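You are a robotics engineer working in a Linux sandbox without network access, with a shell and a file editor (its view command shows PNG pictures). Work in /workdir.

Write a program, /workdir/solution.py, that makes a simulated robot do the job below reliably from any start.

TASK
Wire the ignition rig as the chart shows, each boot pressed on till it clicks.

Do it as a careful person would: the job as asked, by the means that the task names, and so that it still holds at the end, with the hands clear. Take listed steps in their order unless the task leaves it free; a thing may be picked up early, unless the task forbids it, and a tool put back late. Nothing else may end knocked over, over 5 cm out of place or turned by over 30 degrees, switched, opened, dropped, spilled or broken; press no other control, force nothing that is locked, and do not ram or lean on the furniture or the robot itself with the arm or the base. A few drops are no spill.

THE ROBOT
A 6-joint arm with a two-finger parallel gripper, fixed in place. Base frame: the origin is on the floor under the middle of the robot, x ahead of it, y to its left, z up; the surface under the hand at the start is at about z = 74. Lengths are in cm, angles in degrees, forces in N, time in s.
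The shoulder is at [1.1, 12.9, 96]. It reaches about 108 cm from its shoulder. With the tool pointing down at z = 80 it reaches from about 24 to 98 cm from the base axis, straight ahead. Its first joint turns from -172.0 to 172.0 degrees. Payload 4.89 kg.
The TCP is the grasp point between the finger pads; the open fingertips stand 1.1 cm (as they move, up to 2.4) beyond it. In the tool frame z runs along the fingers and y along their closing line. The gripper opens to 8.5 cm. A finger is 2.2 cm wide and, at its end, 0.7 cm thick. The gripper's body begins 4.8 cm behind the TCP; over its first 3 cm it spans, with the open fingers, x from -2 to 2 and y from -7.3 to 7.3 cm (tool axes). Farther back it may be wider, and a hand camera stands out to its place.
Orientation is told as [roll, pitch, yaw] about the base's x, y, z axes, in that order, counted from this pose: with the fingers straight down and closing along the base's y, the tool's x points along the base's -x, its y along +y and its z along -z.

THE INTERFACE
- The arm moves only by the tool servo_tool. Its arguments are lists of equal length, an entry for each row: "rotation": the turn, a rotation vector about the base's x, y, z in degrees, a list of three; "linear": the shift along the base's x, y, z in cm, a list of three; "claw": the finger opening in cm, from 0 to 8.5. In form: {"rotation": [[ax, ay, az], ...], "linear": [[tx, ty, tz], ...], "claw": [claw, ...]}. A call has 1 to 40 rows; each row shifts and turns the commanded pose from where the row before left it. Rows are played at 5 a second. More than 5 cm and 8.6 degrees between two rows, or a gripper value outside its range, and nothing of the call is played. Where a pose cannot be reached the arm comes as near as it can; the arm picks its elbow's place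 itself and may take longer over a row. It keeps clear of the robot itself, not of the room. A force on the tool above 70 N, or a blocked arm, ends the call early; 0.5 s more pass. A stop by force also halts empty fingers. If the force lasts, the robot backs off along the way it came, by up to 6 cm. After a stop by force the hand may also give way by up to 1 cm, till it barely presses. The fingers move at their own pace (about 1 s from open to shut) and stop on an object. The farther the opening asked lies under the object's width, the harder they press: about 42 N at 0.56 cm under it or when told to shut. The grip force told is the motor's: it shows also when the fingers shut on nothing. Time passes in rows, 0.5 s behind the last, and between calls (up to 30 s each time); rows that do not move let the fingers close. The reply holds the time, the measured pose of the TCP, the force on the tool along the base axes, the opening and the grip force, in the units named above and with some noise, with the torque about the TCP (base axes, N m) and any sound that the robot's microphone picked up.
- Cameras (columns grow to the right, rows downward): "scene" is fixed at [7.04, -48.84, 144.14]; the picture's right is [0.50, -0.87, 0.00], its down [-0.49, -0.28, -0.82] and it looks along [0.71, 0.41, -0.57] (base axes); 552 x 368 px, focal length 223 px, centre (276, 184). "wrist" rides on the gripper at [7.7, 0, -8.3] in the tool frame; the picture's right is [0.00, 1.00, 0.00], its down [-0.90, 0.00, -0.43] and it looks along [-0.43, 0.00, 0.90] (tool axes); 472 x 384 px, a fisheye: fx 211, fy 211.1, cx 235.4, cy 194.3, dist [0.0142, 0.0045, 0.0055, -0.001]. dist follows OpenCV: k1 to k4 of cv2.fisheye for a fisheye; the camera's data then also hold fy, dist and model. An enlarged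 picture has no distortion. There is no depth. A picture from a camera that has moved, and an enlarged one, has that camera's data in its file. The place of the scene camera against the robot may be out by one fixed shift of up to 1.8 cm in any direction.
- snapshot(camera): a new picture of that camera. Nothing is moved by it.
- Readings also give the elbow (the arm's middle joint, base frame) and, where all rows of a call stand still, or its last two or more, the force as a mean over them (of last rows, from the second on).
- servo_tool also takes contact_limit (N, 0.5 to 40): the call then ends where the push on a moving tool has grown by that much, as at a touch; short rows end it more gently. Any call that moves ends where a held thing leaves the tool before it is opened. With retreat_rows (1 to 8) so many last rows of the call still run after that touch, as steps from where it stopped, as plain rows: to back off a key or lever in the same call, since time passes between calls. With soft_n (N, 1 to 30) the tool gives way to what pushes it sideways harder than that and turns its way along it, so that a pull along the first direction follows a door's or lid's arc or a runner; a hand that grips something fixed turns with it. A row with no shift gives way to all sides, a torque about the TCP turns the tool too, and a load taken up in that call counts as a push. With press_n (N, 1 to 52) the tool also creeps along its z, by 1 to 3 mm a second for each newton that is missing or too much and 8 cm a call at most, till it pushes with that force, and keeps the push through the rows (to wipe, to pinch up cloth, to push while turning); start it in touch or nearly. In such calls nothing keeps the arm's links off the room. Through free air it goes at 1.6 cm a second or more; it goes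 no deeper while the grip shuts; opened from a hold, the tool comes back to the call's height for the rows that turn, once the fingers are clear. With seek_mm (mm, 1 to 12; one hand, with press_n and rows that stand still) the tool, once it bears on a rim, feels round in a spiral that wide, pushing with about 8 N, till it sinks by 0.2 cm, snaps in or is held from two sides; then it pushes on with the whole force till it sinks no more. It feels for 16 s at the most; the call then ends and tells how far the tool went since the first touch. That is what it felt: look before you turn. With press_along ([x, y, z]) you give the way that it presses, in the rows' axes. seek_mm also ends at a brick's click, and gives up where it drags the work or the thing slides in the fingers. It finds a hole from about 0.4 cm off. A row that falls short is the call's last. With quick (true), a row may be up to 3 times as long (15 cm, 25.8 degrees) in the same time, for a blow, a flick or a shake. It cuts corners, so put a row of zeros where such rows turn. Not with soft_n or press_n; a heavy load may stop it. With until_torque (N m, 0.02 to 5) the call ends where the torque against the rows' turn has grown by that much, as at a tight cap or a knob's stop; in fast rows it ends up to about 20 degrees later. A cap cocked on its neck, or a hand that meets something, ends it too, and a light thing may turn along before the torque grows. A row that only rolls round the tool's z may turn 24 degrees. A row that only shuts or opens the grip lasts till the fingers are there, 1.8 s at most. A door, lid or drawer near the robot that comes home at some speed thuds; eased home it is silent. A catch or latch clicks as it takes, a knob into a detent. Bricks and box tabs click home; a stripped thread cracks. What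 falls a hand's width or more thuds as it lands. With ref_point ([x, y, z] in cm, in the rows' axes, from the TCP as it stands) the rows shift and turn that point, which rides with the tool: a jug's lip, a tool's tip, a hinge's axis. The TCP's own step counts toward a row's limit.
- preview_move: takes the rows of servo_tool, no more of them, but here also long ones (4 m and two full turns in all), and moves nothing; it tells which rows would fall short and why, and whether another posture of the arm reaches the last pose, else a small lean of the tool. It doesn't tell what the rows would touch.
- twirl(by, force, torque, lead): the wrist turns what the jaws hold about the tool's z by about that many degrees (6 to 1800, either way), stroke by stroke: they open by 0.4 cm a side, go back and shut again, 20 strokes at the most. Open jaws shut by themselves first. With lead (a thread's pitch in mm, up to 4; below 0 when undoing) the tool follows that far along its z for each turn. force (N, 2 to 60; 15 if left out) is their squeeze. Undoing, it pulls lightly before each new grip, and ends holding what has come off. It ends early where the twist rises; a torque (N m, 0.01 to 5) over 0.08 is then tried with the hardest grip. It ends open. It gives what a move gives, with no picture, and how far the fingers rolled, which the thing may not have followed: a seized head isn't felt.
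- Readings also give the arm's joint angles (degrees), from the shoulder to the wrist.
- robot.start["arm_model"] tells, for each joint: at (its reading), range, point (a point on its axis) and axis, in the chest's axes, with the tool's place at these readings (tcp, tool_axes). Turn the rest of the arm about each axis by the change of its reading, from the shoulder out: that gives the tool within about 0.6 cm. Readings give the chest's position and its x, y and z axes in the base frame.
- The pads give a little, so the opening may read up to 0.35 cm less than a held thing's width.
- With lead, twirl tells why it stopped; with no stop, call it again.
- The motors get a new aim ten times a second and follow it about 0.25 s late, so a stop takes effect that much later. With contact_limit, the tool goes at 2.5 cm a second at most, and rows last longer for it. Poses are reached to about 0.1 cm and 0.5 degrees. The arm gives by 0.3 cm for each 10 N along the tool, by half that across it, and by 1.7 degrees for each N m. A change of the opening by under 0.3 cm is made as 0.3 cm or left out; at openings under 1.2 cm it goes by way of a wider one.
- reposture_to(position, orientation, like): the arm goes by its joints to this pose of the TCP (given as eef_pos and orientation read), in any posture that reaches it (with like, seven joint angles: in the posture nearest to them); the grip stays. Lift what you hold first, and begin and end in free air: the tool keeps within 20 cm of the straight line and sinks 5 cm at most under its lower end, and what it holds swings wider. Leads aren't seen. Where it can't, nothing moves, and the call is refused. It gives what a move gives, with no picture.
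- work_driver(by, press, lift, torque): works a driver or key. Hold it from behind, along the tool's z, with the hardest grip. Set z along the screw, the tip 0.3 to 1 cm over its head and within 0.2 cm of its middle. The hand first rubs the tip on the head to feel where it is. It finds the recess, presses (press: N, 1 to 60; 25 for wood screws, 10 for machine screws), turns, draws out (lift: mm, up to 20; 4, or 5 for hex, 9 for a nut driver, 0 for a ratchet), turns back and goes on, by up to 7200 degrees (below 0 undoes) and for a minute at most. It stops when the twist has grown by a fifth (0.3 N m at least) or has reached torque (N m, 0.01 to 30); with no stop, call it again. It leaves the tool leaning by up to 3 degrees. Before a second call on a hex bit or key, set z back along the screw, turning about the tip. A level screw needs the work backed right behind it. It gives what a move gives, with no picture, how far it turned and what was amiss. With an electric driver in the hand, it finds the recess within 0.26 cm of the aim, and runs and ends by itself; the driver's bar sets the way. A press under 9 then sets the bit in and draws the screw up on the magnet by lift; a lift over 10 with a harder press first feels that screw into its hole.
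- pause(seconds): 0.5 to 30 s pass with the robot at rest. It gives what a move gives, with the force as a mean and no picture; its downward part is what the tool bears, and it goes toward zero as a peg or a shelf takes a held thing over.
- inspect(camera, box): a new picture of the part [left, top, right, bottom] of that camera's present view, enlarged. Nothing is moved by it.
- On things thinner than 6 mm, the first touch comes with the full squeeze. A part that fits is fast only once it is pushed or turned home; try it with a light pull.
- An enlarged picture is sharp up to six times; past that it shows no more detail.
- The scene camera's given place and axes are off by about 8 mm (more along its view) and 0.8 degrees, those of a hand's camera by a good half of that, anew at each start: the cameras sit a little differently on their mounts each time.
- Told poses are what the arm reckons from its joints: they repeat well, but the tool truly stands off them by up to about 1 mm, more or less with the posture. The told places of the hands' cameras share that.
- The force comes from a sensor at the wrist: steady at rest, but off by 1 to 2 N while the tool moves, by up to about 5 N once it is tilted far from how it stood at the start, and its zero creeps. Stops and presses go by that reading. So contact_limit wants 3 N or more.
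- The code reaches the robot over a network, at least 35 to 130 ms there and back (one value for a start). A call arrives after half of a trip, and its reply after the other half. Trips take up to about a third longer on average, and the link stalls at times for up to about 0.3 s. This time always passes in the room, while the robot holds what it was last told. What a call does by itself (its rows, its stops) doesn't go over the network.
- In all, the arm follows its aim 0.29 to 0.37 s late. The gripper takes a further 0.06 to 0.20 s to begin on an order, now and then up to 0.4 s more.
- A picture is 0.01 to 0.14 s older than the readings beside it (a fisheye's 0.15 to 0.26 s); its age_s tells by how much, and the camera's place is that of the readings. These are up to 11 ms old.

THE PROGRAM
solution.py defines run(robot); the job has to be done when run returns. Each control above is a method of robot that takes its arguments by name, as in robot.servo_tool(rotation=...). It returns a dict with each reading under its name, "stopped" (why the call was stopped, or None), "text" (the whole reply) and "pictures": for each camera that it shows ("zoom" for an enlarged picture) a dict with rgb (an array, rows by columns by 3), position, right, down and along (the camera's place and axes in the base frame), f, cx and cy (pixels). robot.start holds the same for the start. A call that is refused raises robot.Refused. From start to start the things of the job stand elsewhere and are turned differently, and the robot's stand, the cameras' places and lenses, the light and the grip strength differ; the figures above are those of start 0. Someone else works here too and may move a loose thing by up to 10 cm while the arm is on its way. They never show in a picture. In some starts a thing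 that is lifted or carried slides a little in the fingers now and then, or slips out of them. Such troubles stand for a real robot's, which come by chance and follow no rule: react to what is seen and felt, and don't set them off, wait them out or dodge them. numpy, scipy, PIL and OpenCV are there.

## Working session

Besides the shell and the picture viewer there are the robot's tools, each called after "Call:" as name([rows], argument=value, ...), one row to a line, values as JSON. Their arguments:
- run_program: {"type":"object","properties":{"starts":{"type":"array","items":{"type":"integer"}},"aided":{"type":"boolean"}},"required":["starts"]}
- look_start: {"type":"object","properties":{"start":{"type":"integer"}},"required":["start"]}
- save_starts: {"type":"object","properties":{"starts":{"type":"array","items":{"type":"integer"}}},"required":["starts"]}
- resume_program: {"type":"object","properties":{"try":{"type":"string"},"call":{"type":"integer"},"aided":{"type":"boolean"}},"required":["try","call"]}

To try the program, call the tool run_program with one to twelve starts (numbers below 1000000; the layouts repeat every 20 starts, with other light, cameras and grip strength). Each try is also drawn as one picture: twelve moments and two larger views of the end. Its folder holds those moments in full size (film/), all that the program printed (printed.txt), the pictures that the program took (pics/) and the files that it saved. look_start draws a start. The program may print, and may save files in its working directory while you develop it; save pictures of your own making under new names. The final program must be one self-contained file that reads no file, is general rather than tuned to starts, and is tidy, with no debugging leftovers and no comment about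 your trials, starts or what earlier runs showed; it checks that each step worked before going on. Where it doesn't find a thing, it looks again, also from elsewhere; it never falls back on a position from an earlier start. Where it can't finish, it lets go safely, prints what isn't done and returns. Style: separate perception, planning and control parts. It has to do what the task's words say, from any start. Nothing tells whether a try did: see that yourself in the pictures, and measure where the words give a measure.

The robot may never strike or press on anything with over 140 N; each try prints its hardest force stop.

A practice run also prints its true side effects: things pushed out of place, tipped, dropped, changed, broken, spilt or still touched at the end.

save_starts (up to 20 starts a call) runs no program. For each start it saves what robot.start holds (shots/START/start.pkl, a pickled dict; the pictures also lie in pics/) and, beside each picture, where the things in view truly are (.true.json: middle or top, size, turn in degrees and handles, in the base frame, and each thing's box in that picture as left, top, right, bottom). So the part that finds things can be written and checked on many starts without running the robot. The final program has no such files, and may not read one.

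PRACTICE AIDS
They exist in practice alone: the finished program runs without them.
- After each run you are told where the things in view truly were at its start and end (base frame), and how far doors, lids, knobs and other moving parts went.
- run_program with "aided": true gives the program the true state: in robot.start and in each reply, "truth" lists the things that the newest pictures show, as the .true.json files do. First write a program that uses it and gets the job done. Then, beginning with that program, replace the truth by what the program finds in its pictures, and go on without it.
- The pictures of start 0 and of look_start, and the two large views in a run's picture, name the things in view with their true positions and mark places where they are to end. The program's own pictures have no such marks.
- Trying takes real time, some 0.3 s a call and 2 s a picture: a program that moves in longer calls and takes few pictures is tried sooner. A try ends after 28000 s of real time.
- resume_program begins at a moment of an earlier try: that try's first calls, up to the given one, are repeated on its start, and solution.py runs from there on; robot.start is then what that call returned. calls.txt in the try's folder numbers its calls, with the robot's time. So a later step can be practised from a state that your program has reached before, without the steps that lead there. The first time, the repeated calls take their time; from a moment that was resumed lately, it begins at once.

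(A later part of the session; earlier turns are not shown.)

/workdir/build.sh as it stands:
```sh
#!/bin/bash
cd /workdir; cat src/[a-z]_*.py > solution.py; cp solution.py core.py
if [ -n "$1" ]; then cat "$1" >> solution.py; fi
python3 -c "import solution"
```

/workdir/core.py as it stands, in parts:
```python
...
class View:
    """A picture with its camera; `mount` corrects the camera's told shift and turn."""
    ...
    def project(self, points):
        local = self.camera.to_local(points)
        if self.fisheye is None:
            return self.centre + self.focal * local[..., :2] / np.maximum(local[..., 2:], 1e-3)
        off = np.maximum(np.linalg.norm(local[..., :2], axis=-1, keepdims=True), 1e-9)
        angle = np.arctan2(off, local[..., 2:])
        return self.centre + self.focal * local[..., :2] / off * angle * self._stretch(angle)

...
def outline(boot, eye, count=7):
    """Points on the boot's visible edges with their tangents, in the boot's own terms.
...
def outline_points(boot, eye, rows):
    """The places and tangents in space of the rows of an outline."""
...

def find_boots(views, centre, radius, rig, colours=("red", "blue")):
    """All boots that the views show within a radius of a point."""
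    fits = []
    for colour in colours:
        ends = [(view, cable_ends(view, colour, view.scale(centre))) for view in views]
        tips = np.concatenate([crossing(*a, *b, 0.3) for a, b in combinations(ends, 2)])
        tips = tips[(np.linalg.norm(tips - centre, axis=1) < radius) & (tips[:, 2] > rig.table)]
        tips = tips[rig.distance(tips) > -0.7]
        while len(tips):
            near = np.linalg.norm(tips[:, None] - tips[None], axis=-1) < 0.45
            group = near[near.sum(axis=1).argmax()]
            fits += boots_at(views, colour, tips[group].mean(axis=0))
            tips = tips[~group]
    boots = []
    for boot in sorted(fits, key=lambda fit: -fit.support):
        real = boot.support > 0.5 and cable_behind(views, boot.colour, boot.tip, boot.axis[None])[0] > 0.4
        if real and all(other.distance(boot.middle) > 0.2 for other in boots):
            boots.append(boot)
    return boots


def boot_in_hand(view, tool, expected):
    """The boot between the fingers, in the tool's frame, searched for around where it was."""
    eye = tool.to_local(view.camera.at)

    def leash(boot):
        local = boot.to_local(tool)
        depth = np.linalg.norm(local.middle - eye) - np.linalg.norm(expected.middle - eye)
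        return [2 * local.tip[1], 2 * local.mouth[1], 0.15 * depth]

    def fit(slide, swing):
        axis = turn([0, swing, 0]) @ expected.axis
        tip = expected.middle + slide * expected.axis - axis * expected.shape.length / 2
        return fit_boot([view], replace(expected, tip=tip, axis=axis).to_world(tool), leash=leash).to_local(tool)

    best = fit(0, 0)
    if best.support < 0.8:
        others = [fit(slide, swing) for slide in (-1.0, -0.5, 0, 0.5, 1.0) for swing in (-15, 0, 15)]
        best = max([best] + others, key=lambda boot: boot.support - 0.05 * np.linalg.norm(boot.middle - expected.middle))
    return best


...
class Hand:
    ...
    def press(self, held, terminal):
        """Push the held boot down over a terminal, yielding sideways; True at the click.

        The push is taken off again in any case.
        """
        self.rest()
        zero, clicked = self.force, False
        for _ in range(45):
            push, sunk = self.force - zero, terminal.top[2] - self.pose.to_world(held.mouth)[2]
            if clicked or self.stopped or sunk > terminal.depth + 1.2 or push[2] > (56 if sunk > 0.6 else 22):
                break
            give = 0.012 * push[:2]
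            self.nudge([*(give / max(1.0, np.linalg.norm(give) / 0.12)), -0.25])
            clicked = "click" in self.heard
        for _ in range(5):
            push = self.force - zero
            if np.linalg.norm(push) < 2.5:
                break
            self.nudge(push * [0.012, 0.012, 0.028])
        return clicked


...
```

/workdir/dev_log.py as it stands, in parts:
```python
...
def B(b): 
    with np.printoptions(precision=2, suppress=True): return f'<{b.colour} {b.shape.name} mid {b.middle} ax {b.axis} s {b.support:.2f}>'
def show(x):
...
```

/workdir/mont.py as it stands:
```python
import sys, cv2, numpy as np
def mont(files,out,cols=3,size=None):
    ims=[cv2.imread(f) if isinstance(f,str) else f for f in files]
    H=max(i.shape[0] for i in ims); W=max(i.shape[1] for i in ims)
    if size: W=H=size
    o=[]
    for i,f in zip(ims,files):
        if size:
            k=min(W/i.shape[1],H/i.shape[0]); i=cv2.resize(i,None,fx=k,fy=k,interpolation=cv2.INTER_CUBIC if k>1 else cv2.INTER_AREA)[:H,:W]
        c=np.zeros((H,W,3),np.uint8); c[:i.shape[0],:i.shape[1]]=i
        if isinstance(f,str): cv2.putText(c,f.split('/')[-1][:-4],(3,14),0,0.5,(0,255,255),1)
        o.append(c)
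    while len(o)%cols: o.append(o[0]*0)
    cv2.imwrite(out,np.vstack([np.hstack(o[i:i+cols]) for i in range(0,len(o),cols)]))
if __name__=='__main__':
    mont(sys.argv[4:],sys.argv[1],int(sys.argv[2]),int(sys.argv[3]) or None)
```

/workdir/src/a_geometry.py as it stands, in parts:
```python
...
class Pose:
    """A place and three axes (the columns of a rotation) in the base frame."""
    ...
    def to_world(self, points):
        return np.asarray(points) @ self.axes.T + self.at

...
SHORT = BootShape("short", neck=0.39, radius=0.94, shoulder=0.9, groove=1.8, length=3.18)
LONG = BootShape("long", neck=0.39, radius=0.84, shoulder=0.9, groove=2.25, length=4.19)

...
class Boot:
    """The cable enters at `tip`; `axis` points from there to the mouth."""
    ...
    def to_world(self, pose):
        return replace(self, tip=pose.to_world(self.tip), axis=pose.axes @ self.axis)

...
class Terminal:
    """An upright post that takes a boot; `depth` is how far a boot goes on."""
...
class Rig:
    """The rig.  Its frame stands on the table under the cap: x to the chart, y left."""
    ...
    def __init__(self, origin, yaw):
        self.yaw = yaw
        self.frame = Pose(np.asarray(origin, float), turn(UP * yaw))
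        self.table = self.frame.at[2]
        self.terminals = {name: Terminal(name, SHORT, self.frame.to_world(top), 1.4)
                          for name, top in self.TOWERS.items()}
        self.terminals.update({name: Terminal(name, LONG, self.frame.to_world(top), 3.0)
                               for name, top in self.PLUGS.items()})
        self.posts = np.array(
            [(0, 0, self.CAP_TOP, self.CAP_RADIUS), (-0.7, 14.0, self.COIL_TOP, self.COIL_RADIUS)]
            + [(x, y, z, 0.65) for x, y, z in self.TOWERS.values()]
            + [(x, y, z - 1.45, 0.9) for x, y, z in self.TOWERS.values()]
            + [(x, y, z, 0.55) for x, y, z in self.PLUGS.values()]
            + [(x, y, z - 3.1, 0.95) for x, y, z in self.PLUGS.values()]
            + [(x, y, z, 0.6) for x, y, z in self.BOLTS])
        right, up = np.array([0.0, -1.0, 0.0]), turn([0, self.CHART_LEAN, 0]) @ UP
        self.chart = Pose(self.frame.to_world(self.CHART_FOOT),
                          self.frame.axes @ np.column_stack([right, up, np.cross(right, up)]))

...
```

View /workdir/runs/009_start5/film.png

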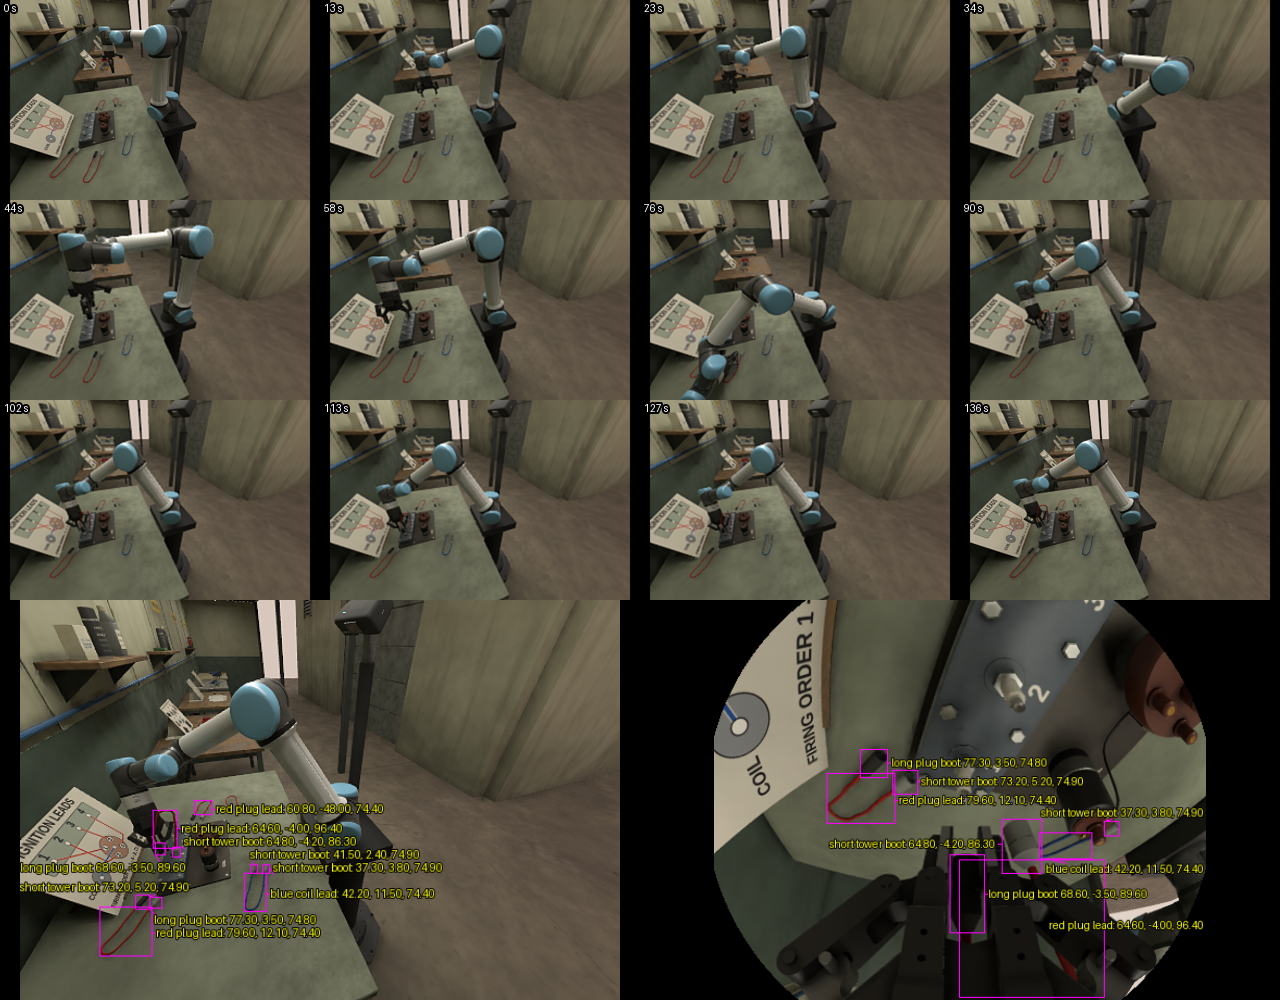

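```bash
cd /workdir && cat > dv.py <<'E'
import pickle, numpy as np, cv2, sys, glob
from core import *
from mont import mont
np.set_printoptions(precision=2,suppress=True,linewidth=160)
def un(x):
    if isinstance(x,list): return [un(y) for y in x]
    if isinstance(x,tuple) and x and isinstance(x[0],str):
        if x[0]=='view': return View(x[1],x[2])
        if x[0]=='boot': return Boot(SHORT if x[1]=='short' else LONG,*x[2:])
        if x[0]=='pose': return Pose(*x[1:])
        if x[0]=='rig': return Rig(*x[1:])
    return x
def load(f): return un(pickle.load(open(f,'rb')))
def draw_boot(im,v,b,col=(0,255,0),r=14):
    rows=outline(b,v.camera.at); P,_=outline_points(b,v.camera.at,rows)
    for p in v.project(P): cv2.circle(im,tuple(np.round(np.clip(p,-999,999)*16).astype(int)),r,col,-1,cv2.LINE_AA,4)
def bgr(v,g=0.75): return (255*(v.rgb[...,::-1]/255.)**g).astype(np.uint8).copy()
def tag(im,t): cv2.putText(im,t,(3,14),0,0.5,(0,255,255),1); return im
def pics(f,redo=False):
    d=load(f); t=f.split('start')[-1][:-4].replace('find_boots','').replace('boot_in_hand','')
    if 'in_hand' in f:
        v,tool,e,r=d
        if redo: r=boot_in_hand(v,tool,e)
        im=bgr(v); draw_boot(im,v,r.to_world(tool),r=22); return [tag(im,f'{t} {r.support:.2f}')]
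    vs,bs=d[0],d[-1]; out=[]
    if redo: bs=find_boots(*d[:-1])
    for v in vs:
        im=bgr(v)
        for b in bs: draw_boot(im,v,b,(0,255,0) if b.shape is SHORT else (0,255,255))
        out.append(tag(im,t+' '+' '.join(f'{b.support:.2f}' for b in bs)))
    return out
if __name__=='__main__':
    redo='-r' in sys.argv; a=[x for x in sys.argv[1:] if x!='-r']
    mont([im for f in a[2:] for im in pics(f,redo)],'v/a.png',int(a[0]),int(a[1]) or None)
E
python3 dv.py 3 600 runs/009_start5/*.pkl
python3 - <<'E'
p='/workdir/src/a_geometry.py'
s=open(p).read()
s=s.replace("Terminal(name, LONG, self.frame.to_world(top), 3.0)","Terminal(name, LONG, self.frame.to_world(top), 2.0)").replace("groove=2.25","groove=2.19")
open(p,'w').write(s)
p='/workdir/src/d_control.py'
s=open(p).read()
s=s.replace('''clicked = "click" in self.heard''','''clicked = any(sound in self.heard for sound in ("snap", "click"))''').replace("sunk > terminal.depth + 1.2","sunk > terminal.depth + 0.7")
open(p,'w').write(s)
E
./build.sh dev_log.py
```

```text
(no output)
```

View /workdir/v/a.png

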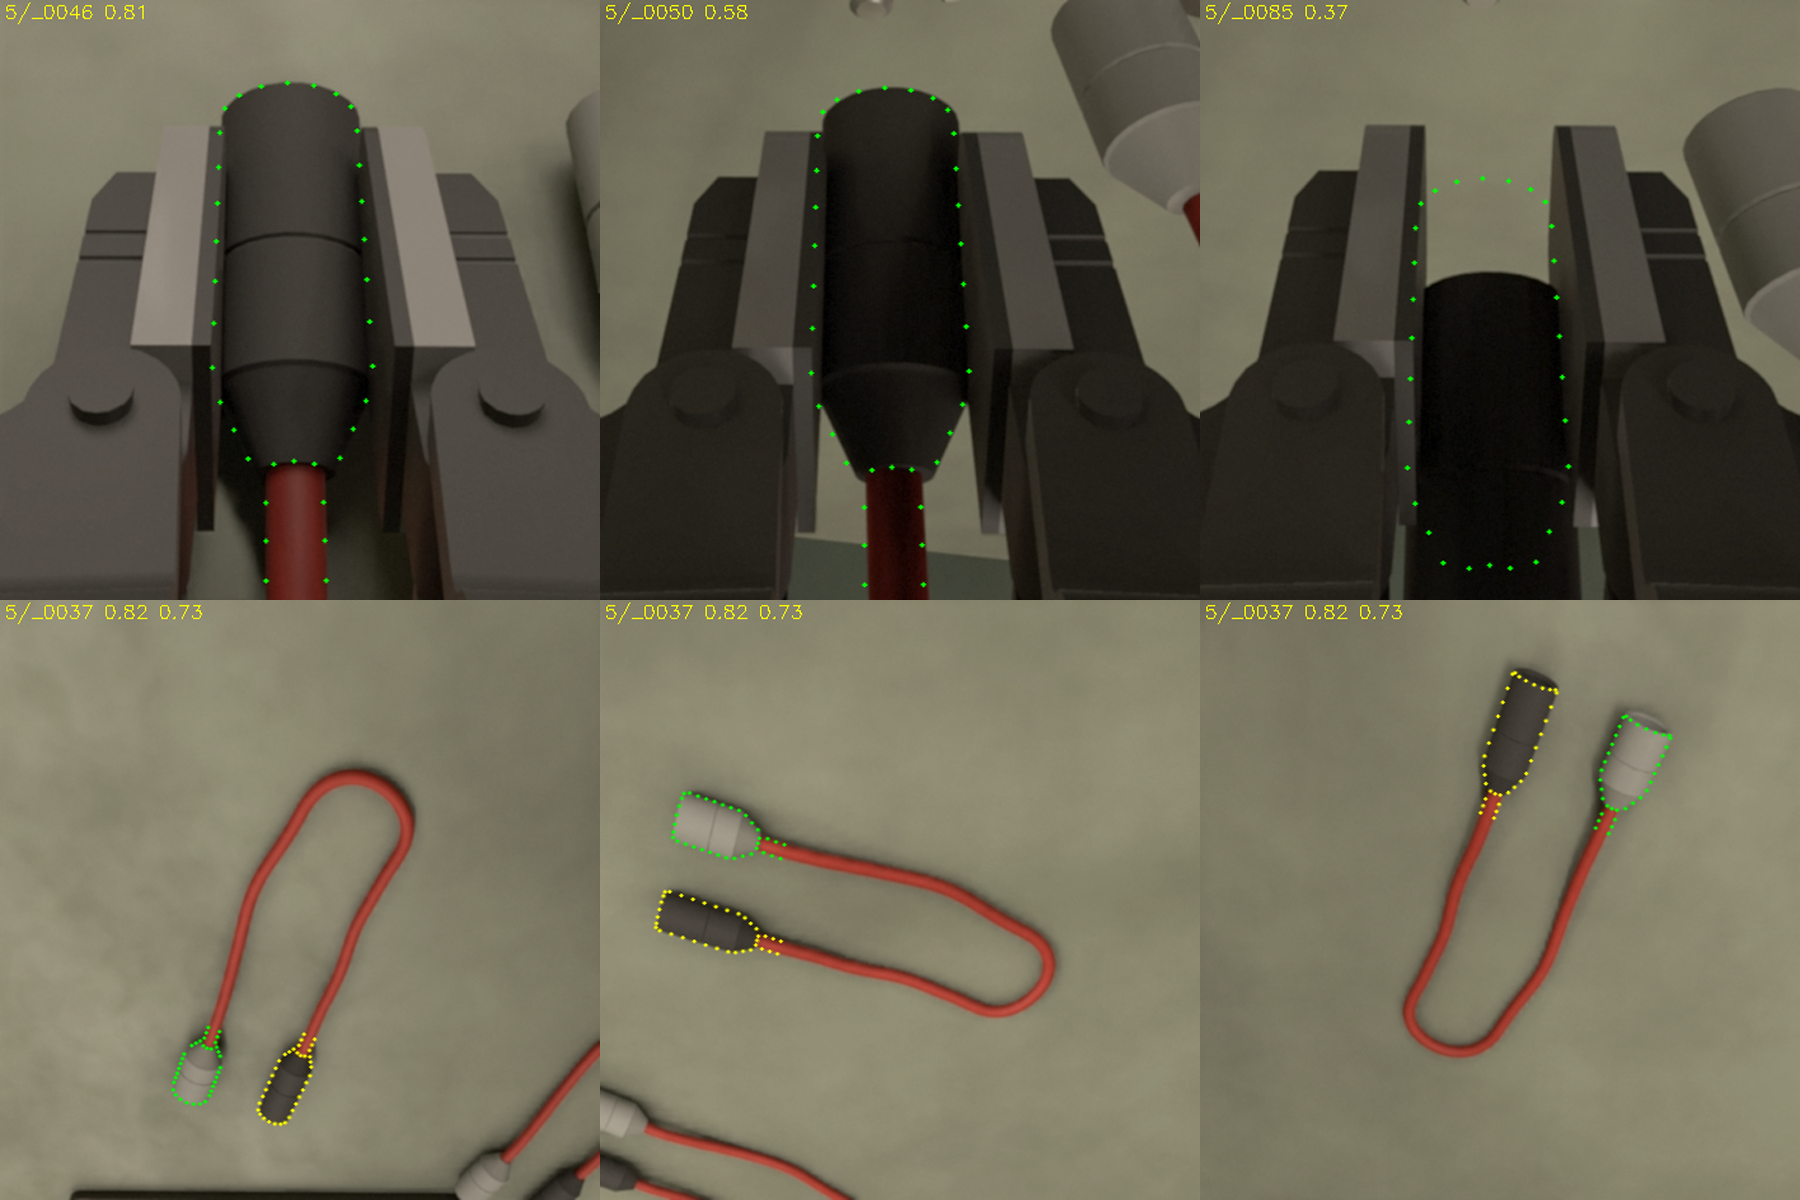

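Call:
run_program(starts=[5])

```text
start 5: the program ran to its end; ended at 161 s after 90 calls; force stops 0; side effects: ig lead a is still touched; ig lead is still touched; picture: runs/010_start5/film.png
truly, at the start (base frame, cm): blue coil lead middle [42.2, 11.5, 74.4]; short tower boot middle [37.3, 3.8, 74.9], turned -98.0 degrees; short tower boot middle [41.5, 2.4, 74.9], turned -127.0 degrees; red plug lead middle [63.0, 20.5, 74.4]; short tower boot middle [58.0, 12.6, 74.9], turned -104.0 degrees; long plug boot middle [62.3, 11.6, 74.8], turned -110.0 degrees; red plug lead middle [79.6, 12.1, 74.4]; short tower boot middle [73.2, 5.2, 74.9], turned -114.0 degrees; long plug boot middle [77.3, 3.5, 74.8], turned -120.0 degrees; red plug lead middle [46.8, -48.4, 74.4]; short tower boot middle [43.5, -39.8, 74.9], turned -78.0 degrees; long plug boot middle [47.9, -39.6, 74.8], turned -31.0 degrees; red plug lead middle [60.8, -48.0, 74.4]; short tower boot middle [60.7, -38.7, 74.9], turned -98.0 degrees; long plug boot middle [64.9, -40.1, 74.8], turned -52.0 degrees
truly, at the end (base frame, cm): blue coil lead middle [42.2, 11.5, 74.4]; short tower boot middle [37.3, 3.8, 74.9], turned -98.0 degrees; short tower boot middle [41.5, 2.4, 74.9], turned -127.0 degrees; red plug lead middle [61.4, -8.5, 91.7]; short tower boot middle [62.1, -13.1, 86.4], turned 116.0 degrees; long plug boot middle [68.5, -3.6, 83.3], turned 92.0 degrees; red plug lead middle [79.6, 12.1, 74.4]; short tower boot middle [73.2, 5.2, 74.9], turned -114.0 degrees; long plug boot middle [77.3, 3.5, 74.8], turned -120.0 degrees; red plug lead middle [46.8, -48.4, 74.4]; short tower boot middle [43.5, -39.8, 74.9], turned -78.0 degrees; long plug boot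 middle [47.9, -39.6, 74.8], turned -31.0 degrees; red plug lead middle [60.8, -48.0, 74.4]; short tower boot middle [60.7, -38.7, 74.9], turned -98.0 degrees; long plug boot middle [64.9, -40.1, 74.8], turned -52.0 degrees
oses, guard=10)
    ~~~~~~~~~~~^^^^^^^^^^^^^^^^^
  File "solution.py", line 1018, in follow
    raise Setback(f"the hand did not get where it was sent ({self.stopped or 'it fell short'})")
<run_path>.Setback: the hand did not get where it was sent (stopped in row 10: the force on the tool changed by as much as was asked; the commanded pose now lies on the row's line, as far along as the tool got)

calls 90 cpu 8
```

```bash
cd /workdir && R=runs/010_start5; grep -v nudge $R/log.txt | cut -c1-300 | sed -n '17,40p'; python3 dv.py 3 600 $R/find_boots_00[67]*.pkl $R/boot_in_hand_008*.pkl; ls $R/film
```

```text
[52] > press <red long mid [-0.86 -0.01  1.98] ax [0.51 0.   0.86] s 0.66> plug 1
[65]    reply servo_tool None snap [-0.3, -1.6, 10.9]
[68] < press True 0.0s
[70] > fit_second_end red plug 1 rear left tower
[70] > survey [68.58 -3.66 86.02] 11 55 [0, 50, -50, 90, -90, 25, -25] 27
[79] < find_boots [<red long mid [68.57 -3.5  83.29] ax [-0.   -0.08 -1.  ] s 0.72>, <red short mid [72.37 -3.07 80.12] ax [-0.19 -0.09 -0.98] s 0.58>] 2.1s
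[79] < survey [[<red short mid [72.37 -3.07 80.12] ax [-0.19 -0.09 -0.98] s 0.58>], [arr(124, 3), []]] 2.2s
[79] > pick Scene <red short mid [72.37 -3.07 80.12] ax [-0.19 -0.09 -0.98] s 0.58>
[87] > held_now <red short mid [-0.19  0.    1.77] ax [ 0.42 -0.    0.91] s 0.92>
[89] < boot_in_hand <red short mid [-0.24 -0.01  1.93] ax [0.47 0.   0.88] s 0.76> 0.2s
[89] < held_now <red short mid [-0.24 -0.01  1.93] ax [0.47 0.   0.88] s 0.76> 0.2s
[89] < pick <red short mid [-0.24 -0.01  1.93] ax [0.47 0.   0.88] s 0.76> 0.9s
[90]    reply servo_tool stopped in row 10: the force on the tool changed by as much as was asked; the commanded pose now lies on the row's line, as far along as the tool got None [2.1, 1.8, -1.4]
[90] ! fit_second_end the hand did not get where it was sent (stopped in row 10: the force on the tool changed by as much as was asked; the commanded pose now lies on the row's line, as far along as the tool got)
[90] Traceback (most recent call last):
  File "solution.py", line 1332, in run
    try: _run(Spy(robot))
         ~~~~^^^^^^^^^^^^
  File "solution.py", line 1267, in run
    Job(robot).work()
    ~~~~~~~~~~~~~~~^^
  File "solution.py", line 1262, in work
    self.fit_second_end(colour, self.rig.terminals[first], self.rig.terminals[second])
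    ~~~~~~~~~~~~~~~~~~~^^^^^^^^^^^^^^^^^^^^^^^^^^^^^^^^^^^^^^^^^^^^^^^^^^^^^^^^^^^^^^^
00_0s.png
01_13s.png
02_33s.png
03_44s.png
04_58s.png
05_69s.png
06_89s.png
07_100s.png
08_112s.png
09_127s.png
10_151s.png
11_161s.png
```

View /workdir/v/a.png

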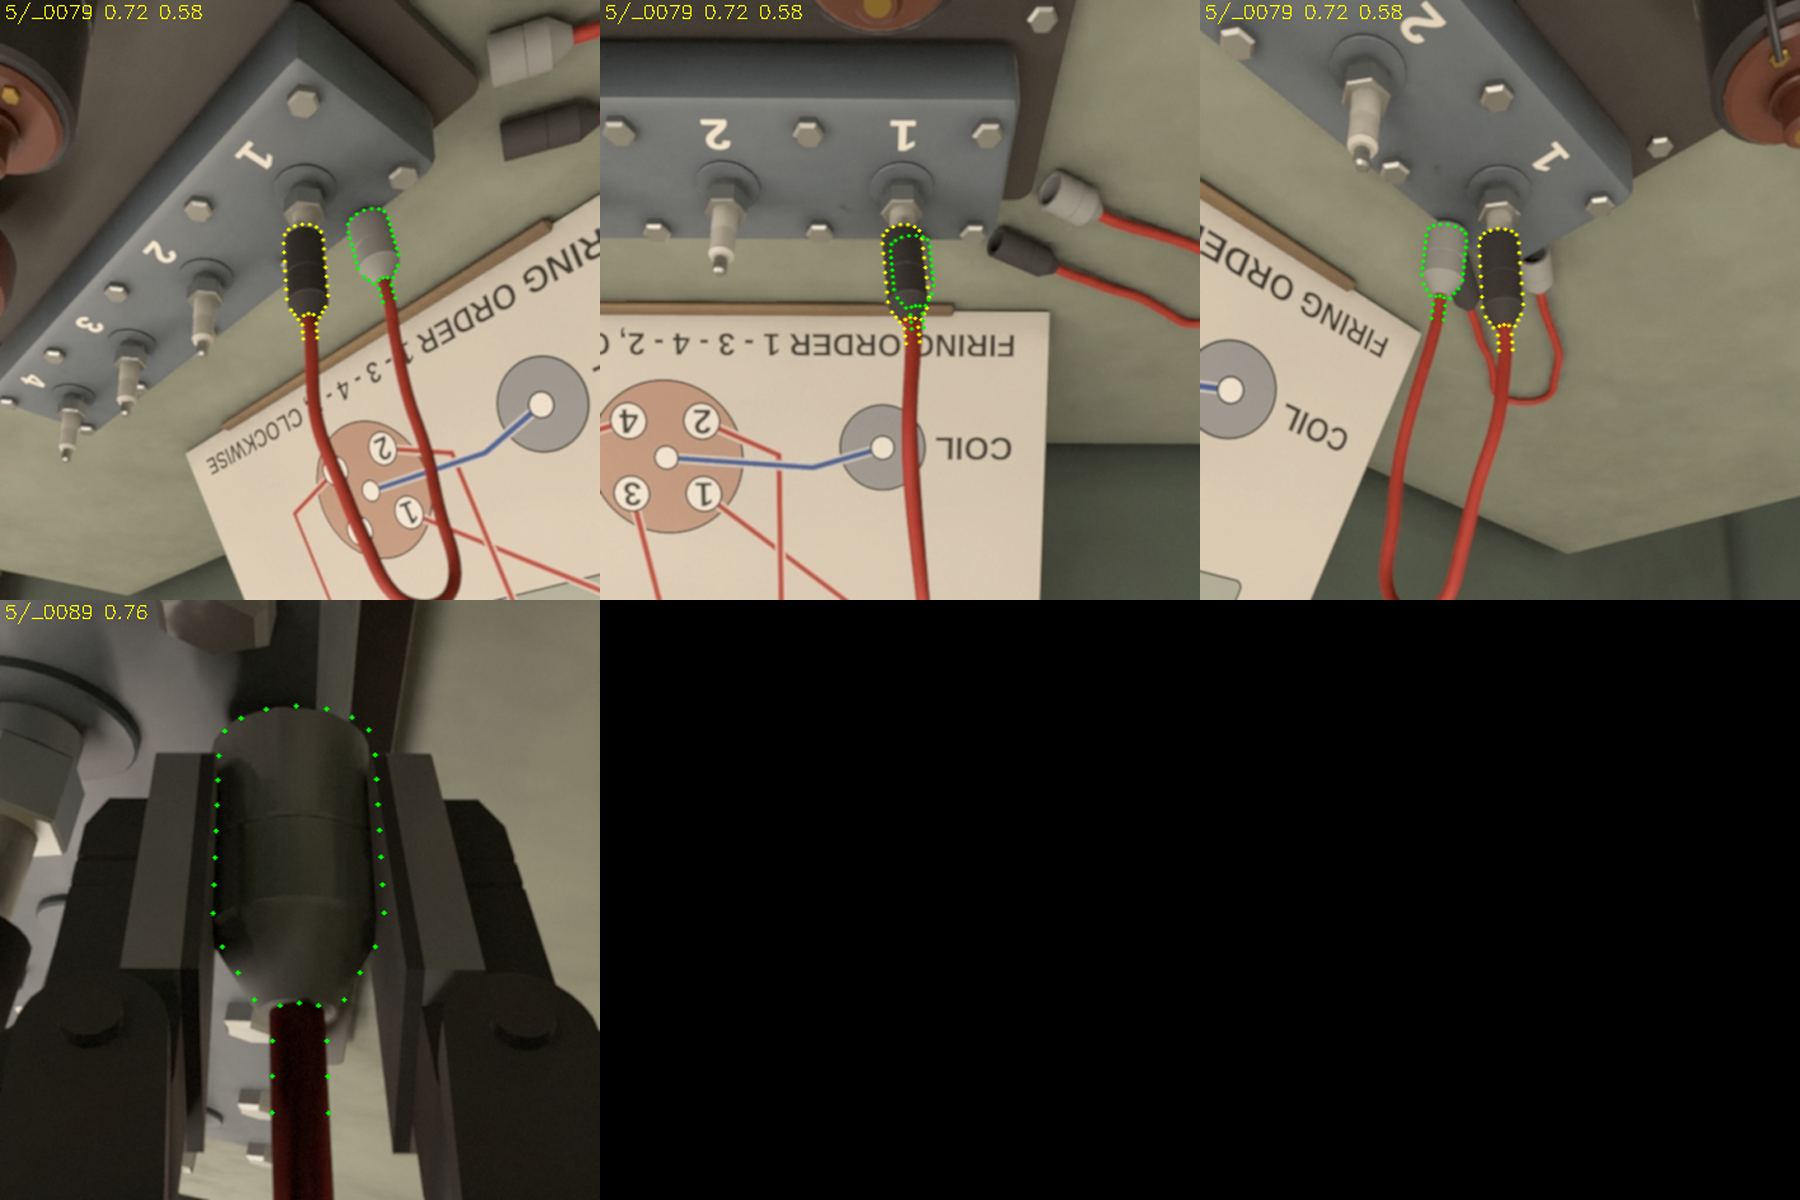

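View /workdir/runs/010_start5/film.png

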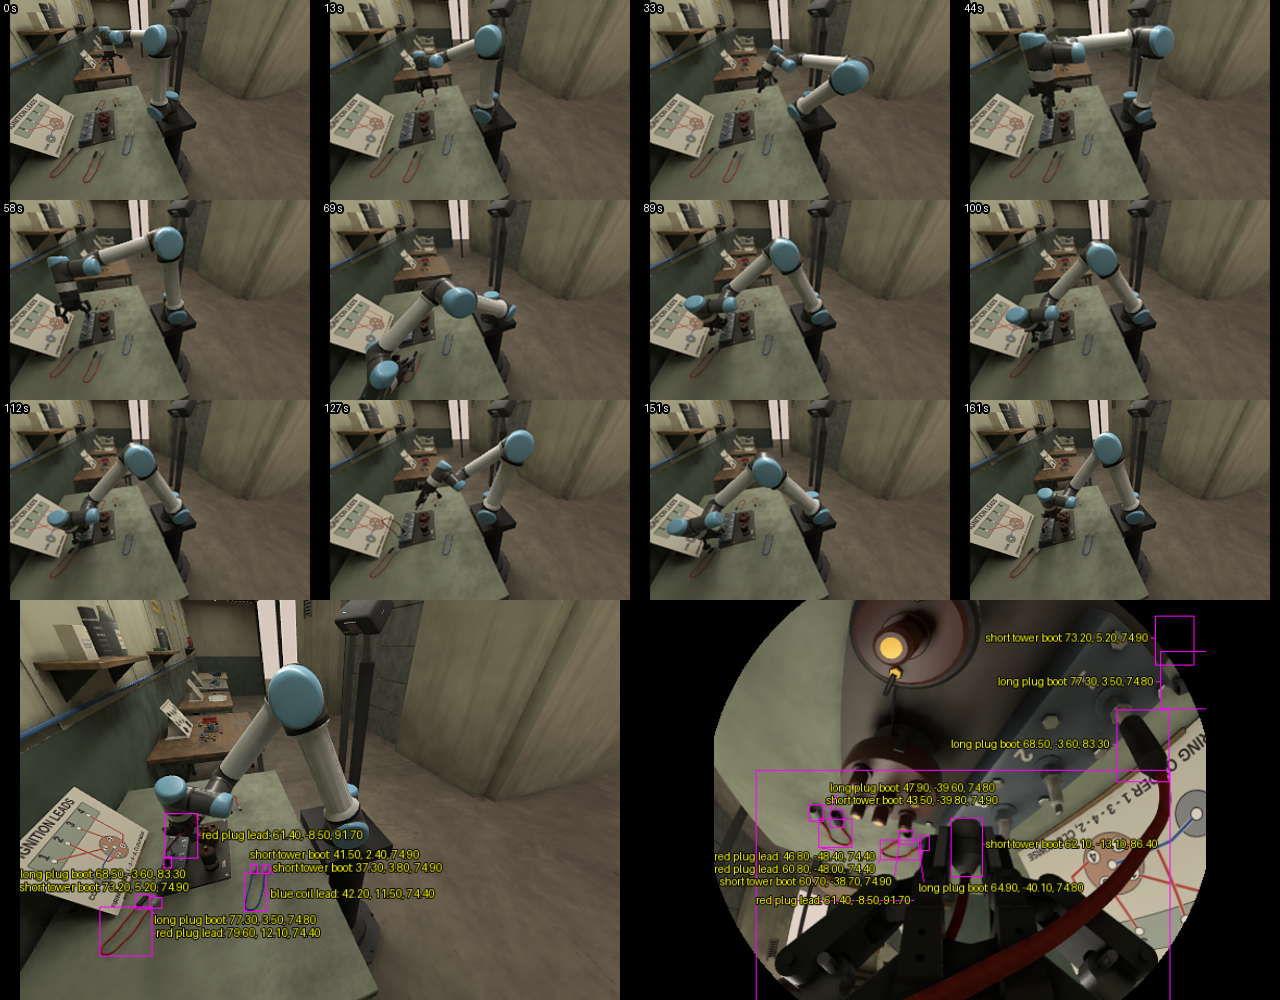

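```bash
cd /workdir && R=runs/010_start5; cut -c1-200 $R/log.txt | sed -n '8,34p' | grep -v "held_now"; python3 dv.py 2 800 $R/boot_in_hand_00[45]*.pkl
```

```text
[37] > pick Scene <red long mid [62.19 11.57 74.73] ax [-0.33 -0.94 -0.03] s 0.84>
[45] < boot_in_hand <red long mid [-0.55  0.01  1.76] ax [ 0.4  -0.    0.92] s 0.77> 0.2s
[45] < pick <red long mid [-0.55  0.01  1.76] ax [ 0.4  -0.    0.92] s 0.77> 0.6s
[47] > press_on <red long mid [-0.55  0.01  1.76] ax [ 0.4  -0.    0.92] s 0.77> plug 1 -89.89
[49] < boot_in_hand <red long mid [-0.86 -0.01  1.98] ax [0.51 0.   0.86] s 0.66> 0.2s
[52] > press <red long mid [-0.86 -0.01  1.98] ax [0.51 0.   0.86] s 0.66> plug 1
[54]      nudge [ 0.    0.   -0.25] at [68.53 -1.92 86.6 ] F [-0.2  0.4  0.8] op 1.63
[55]      nudge [ 0.    0.   -0.25] at [68.54 -1.9  86.4 ] F [-0.1  0.8  0.6] op 1.63
[56]      nudge [ 0.    0.01 -0.25] at [68.54 -1.91 86.21] F [-0.8  0.4  0.4] op 1.63
[57]      nudge [-0.01  0.   -0.25] at [68.53 -1.93 85.88] F [-1.2  0.6  0.7] op 1.63
[58]      nudge [-0.01  0.   -0.25] at [68.54 -1.93 85.63] F [-1.1  0.2  0.6] op 1.63
[59]      nudge [-0.01 -0.   -0.25] at [68.55 -1.92 85.46] F [-0.1 -0.6  1.7] op 1.63
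[60]      nudge [ 0.   -0.01 -0.25] at [68.65 -2.03 85.28] F [ 3.7 -1.7  2.1] op 1.63
[61]      nudge [ 0.05 -0.02 -0.25] at [68.67 -1.99 85.17] F [ 0.7 -0.5  5.2] op 1.63
[62]      nudge [ 0.01 -0.01 -0.25] at [68.66 -2.   84.94] F [ 0.7 -1.3  5.6] op 1.63
[63]      nudge [ 0.01 -0.02 -0.25] at [68.68 -2.02 84.84] F [-0.3 -1.6 10. ] op 1.63
[64]      nudge [-0.   -0.02 -0.25] at [68.67 -2.   84.76] F [-1.2 -1.3 13.6] op 1.63
[65]    reply servo_tool None snap [-0.3, -1.6, 10.9]
[65]      nudge [-0.01 -0.02 -0.25] at [68.68 -2.04 84.4 ] F [-0.3 -1.6 10.9] op 1.63
[66]      nudge [-0.   -0.02  0.31] at [68.68 -2.05 84.41] F [ 1.6 -1.5  4.2] op 1.63
[67]      nudge [ 0.02 -0.02  0.13] at [68.68 -2.06 84.41] F [ 1.9 -1.7  2.1] op 1.63
[68]      nudge [ 0.03 -0.02  0.07] at [68.69 -2.07 84.41] F [-0.5 -0.4  0.4] op 1.63
[68] < press True 0.0s
```

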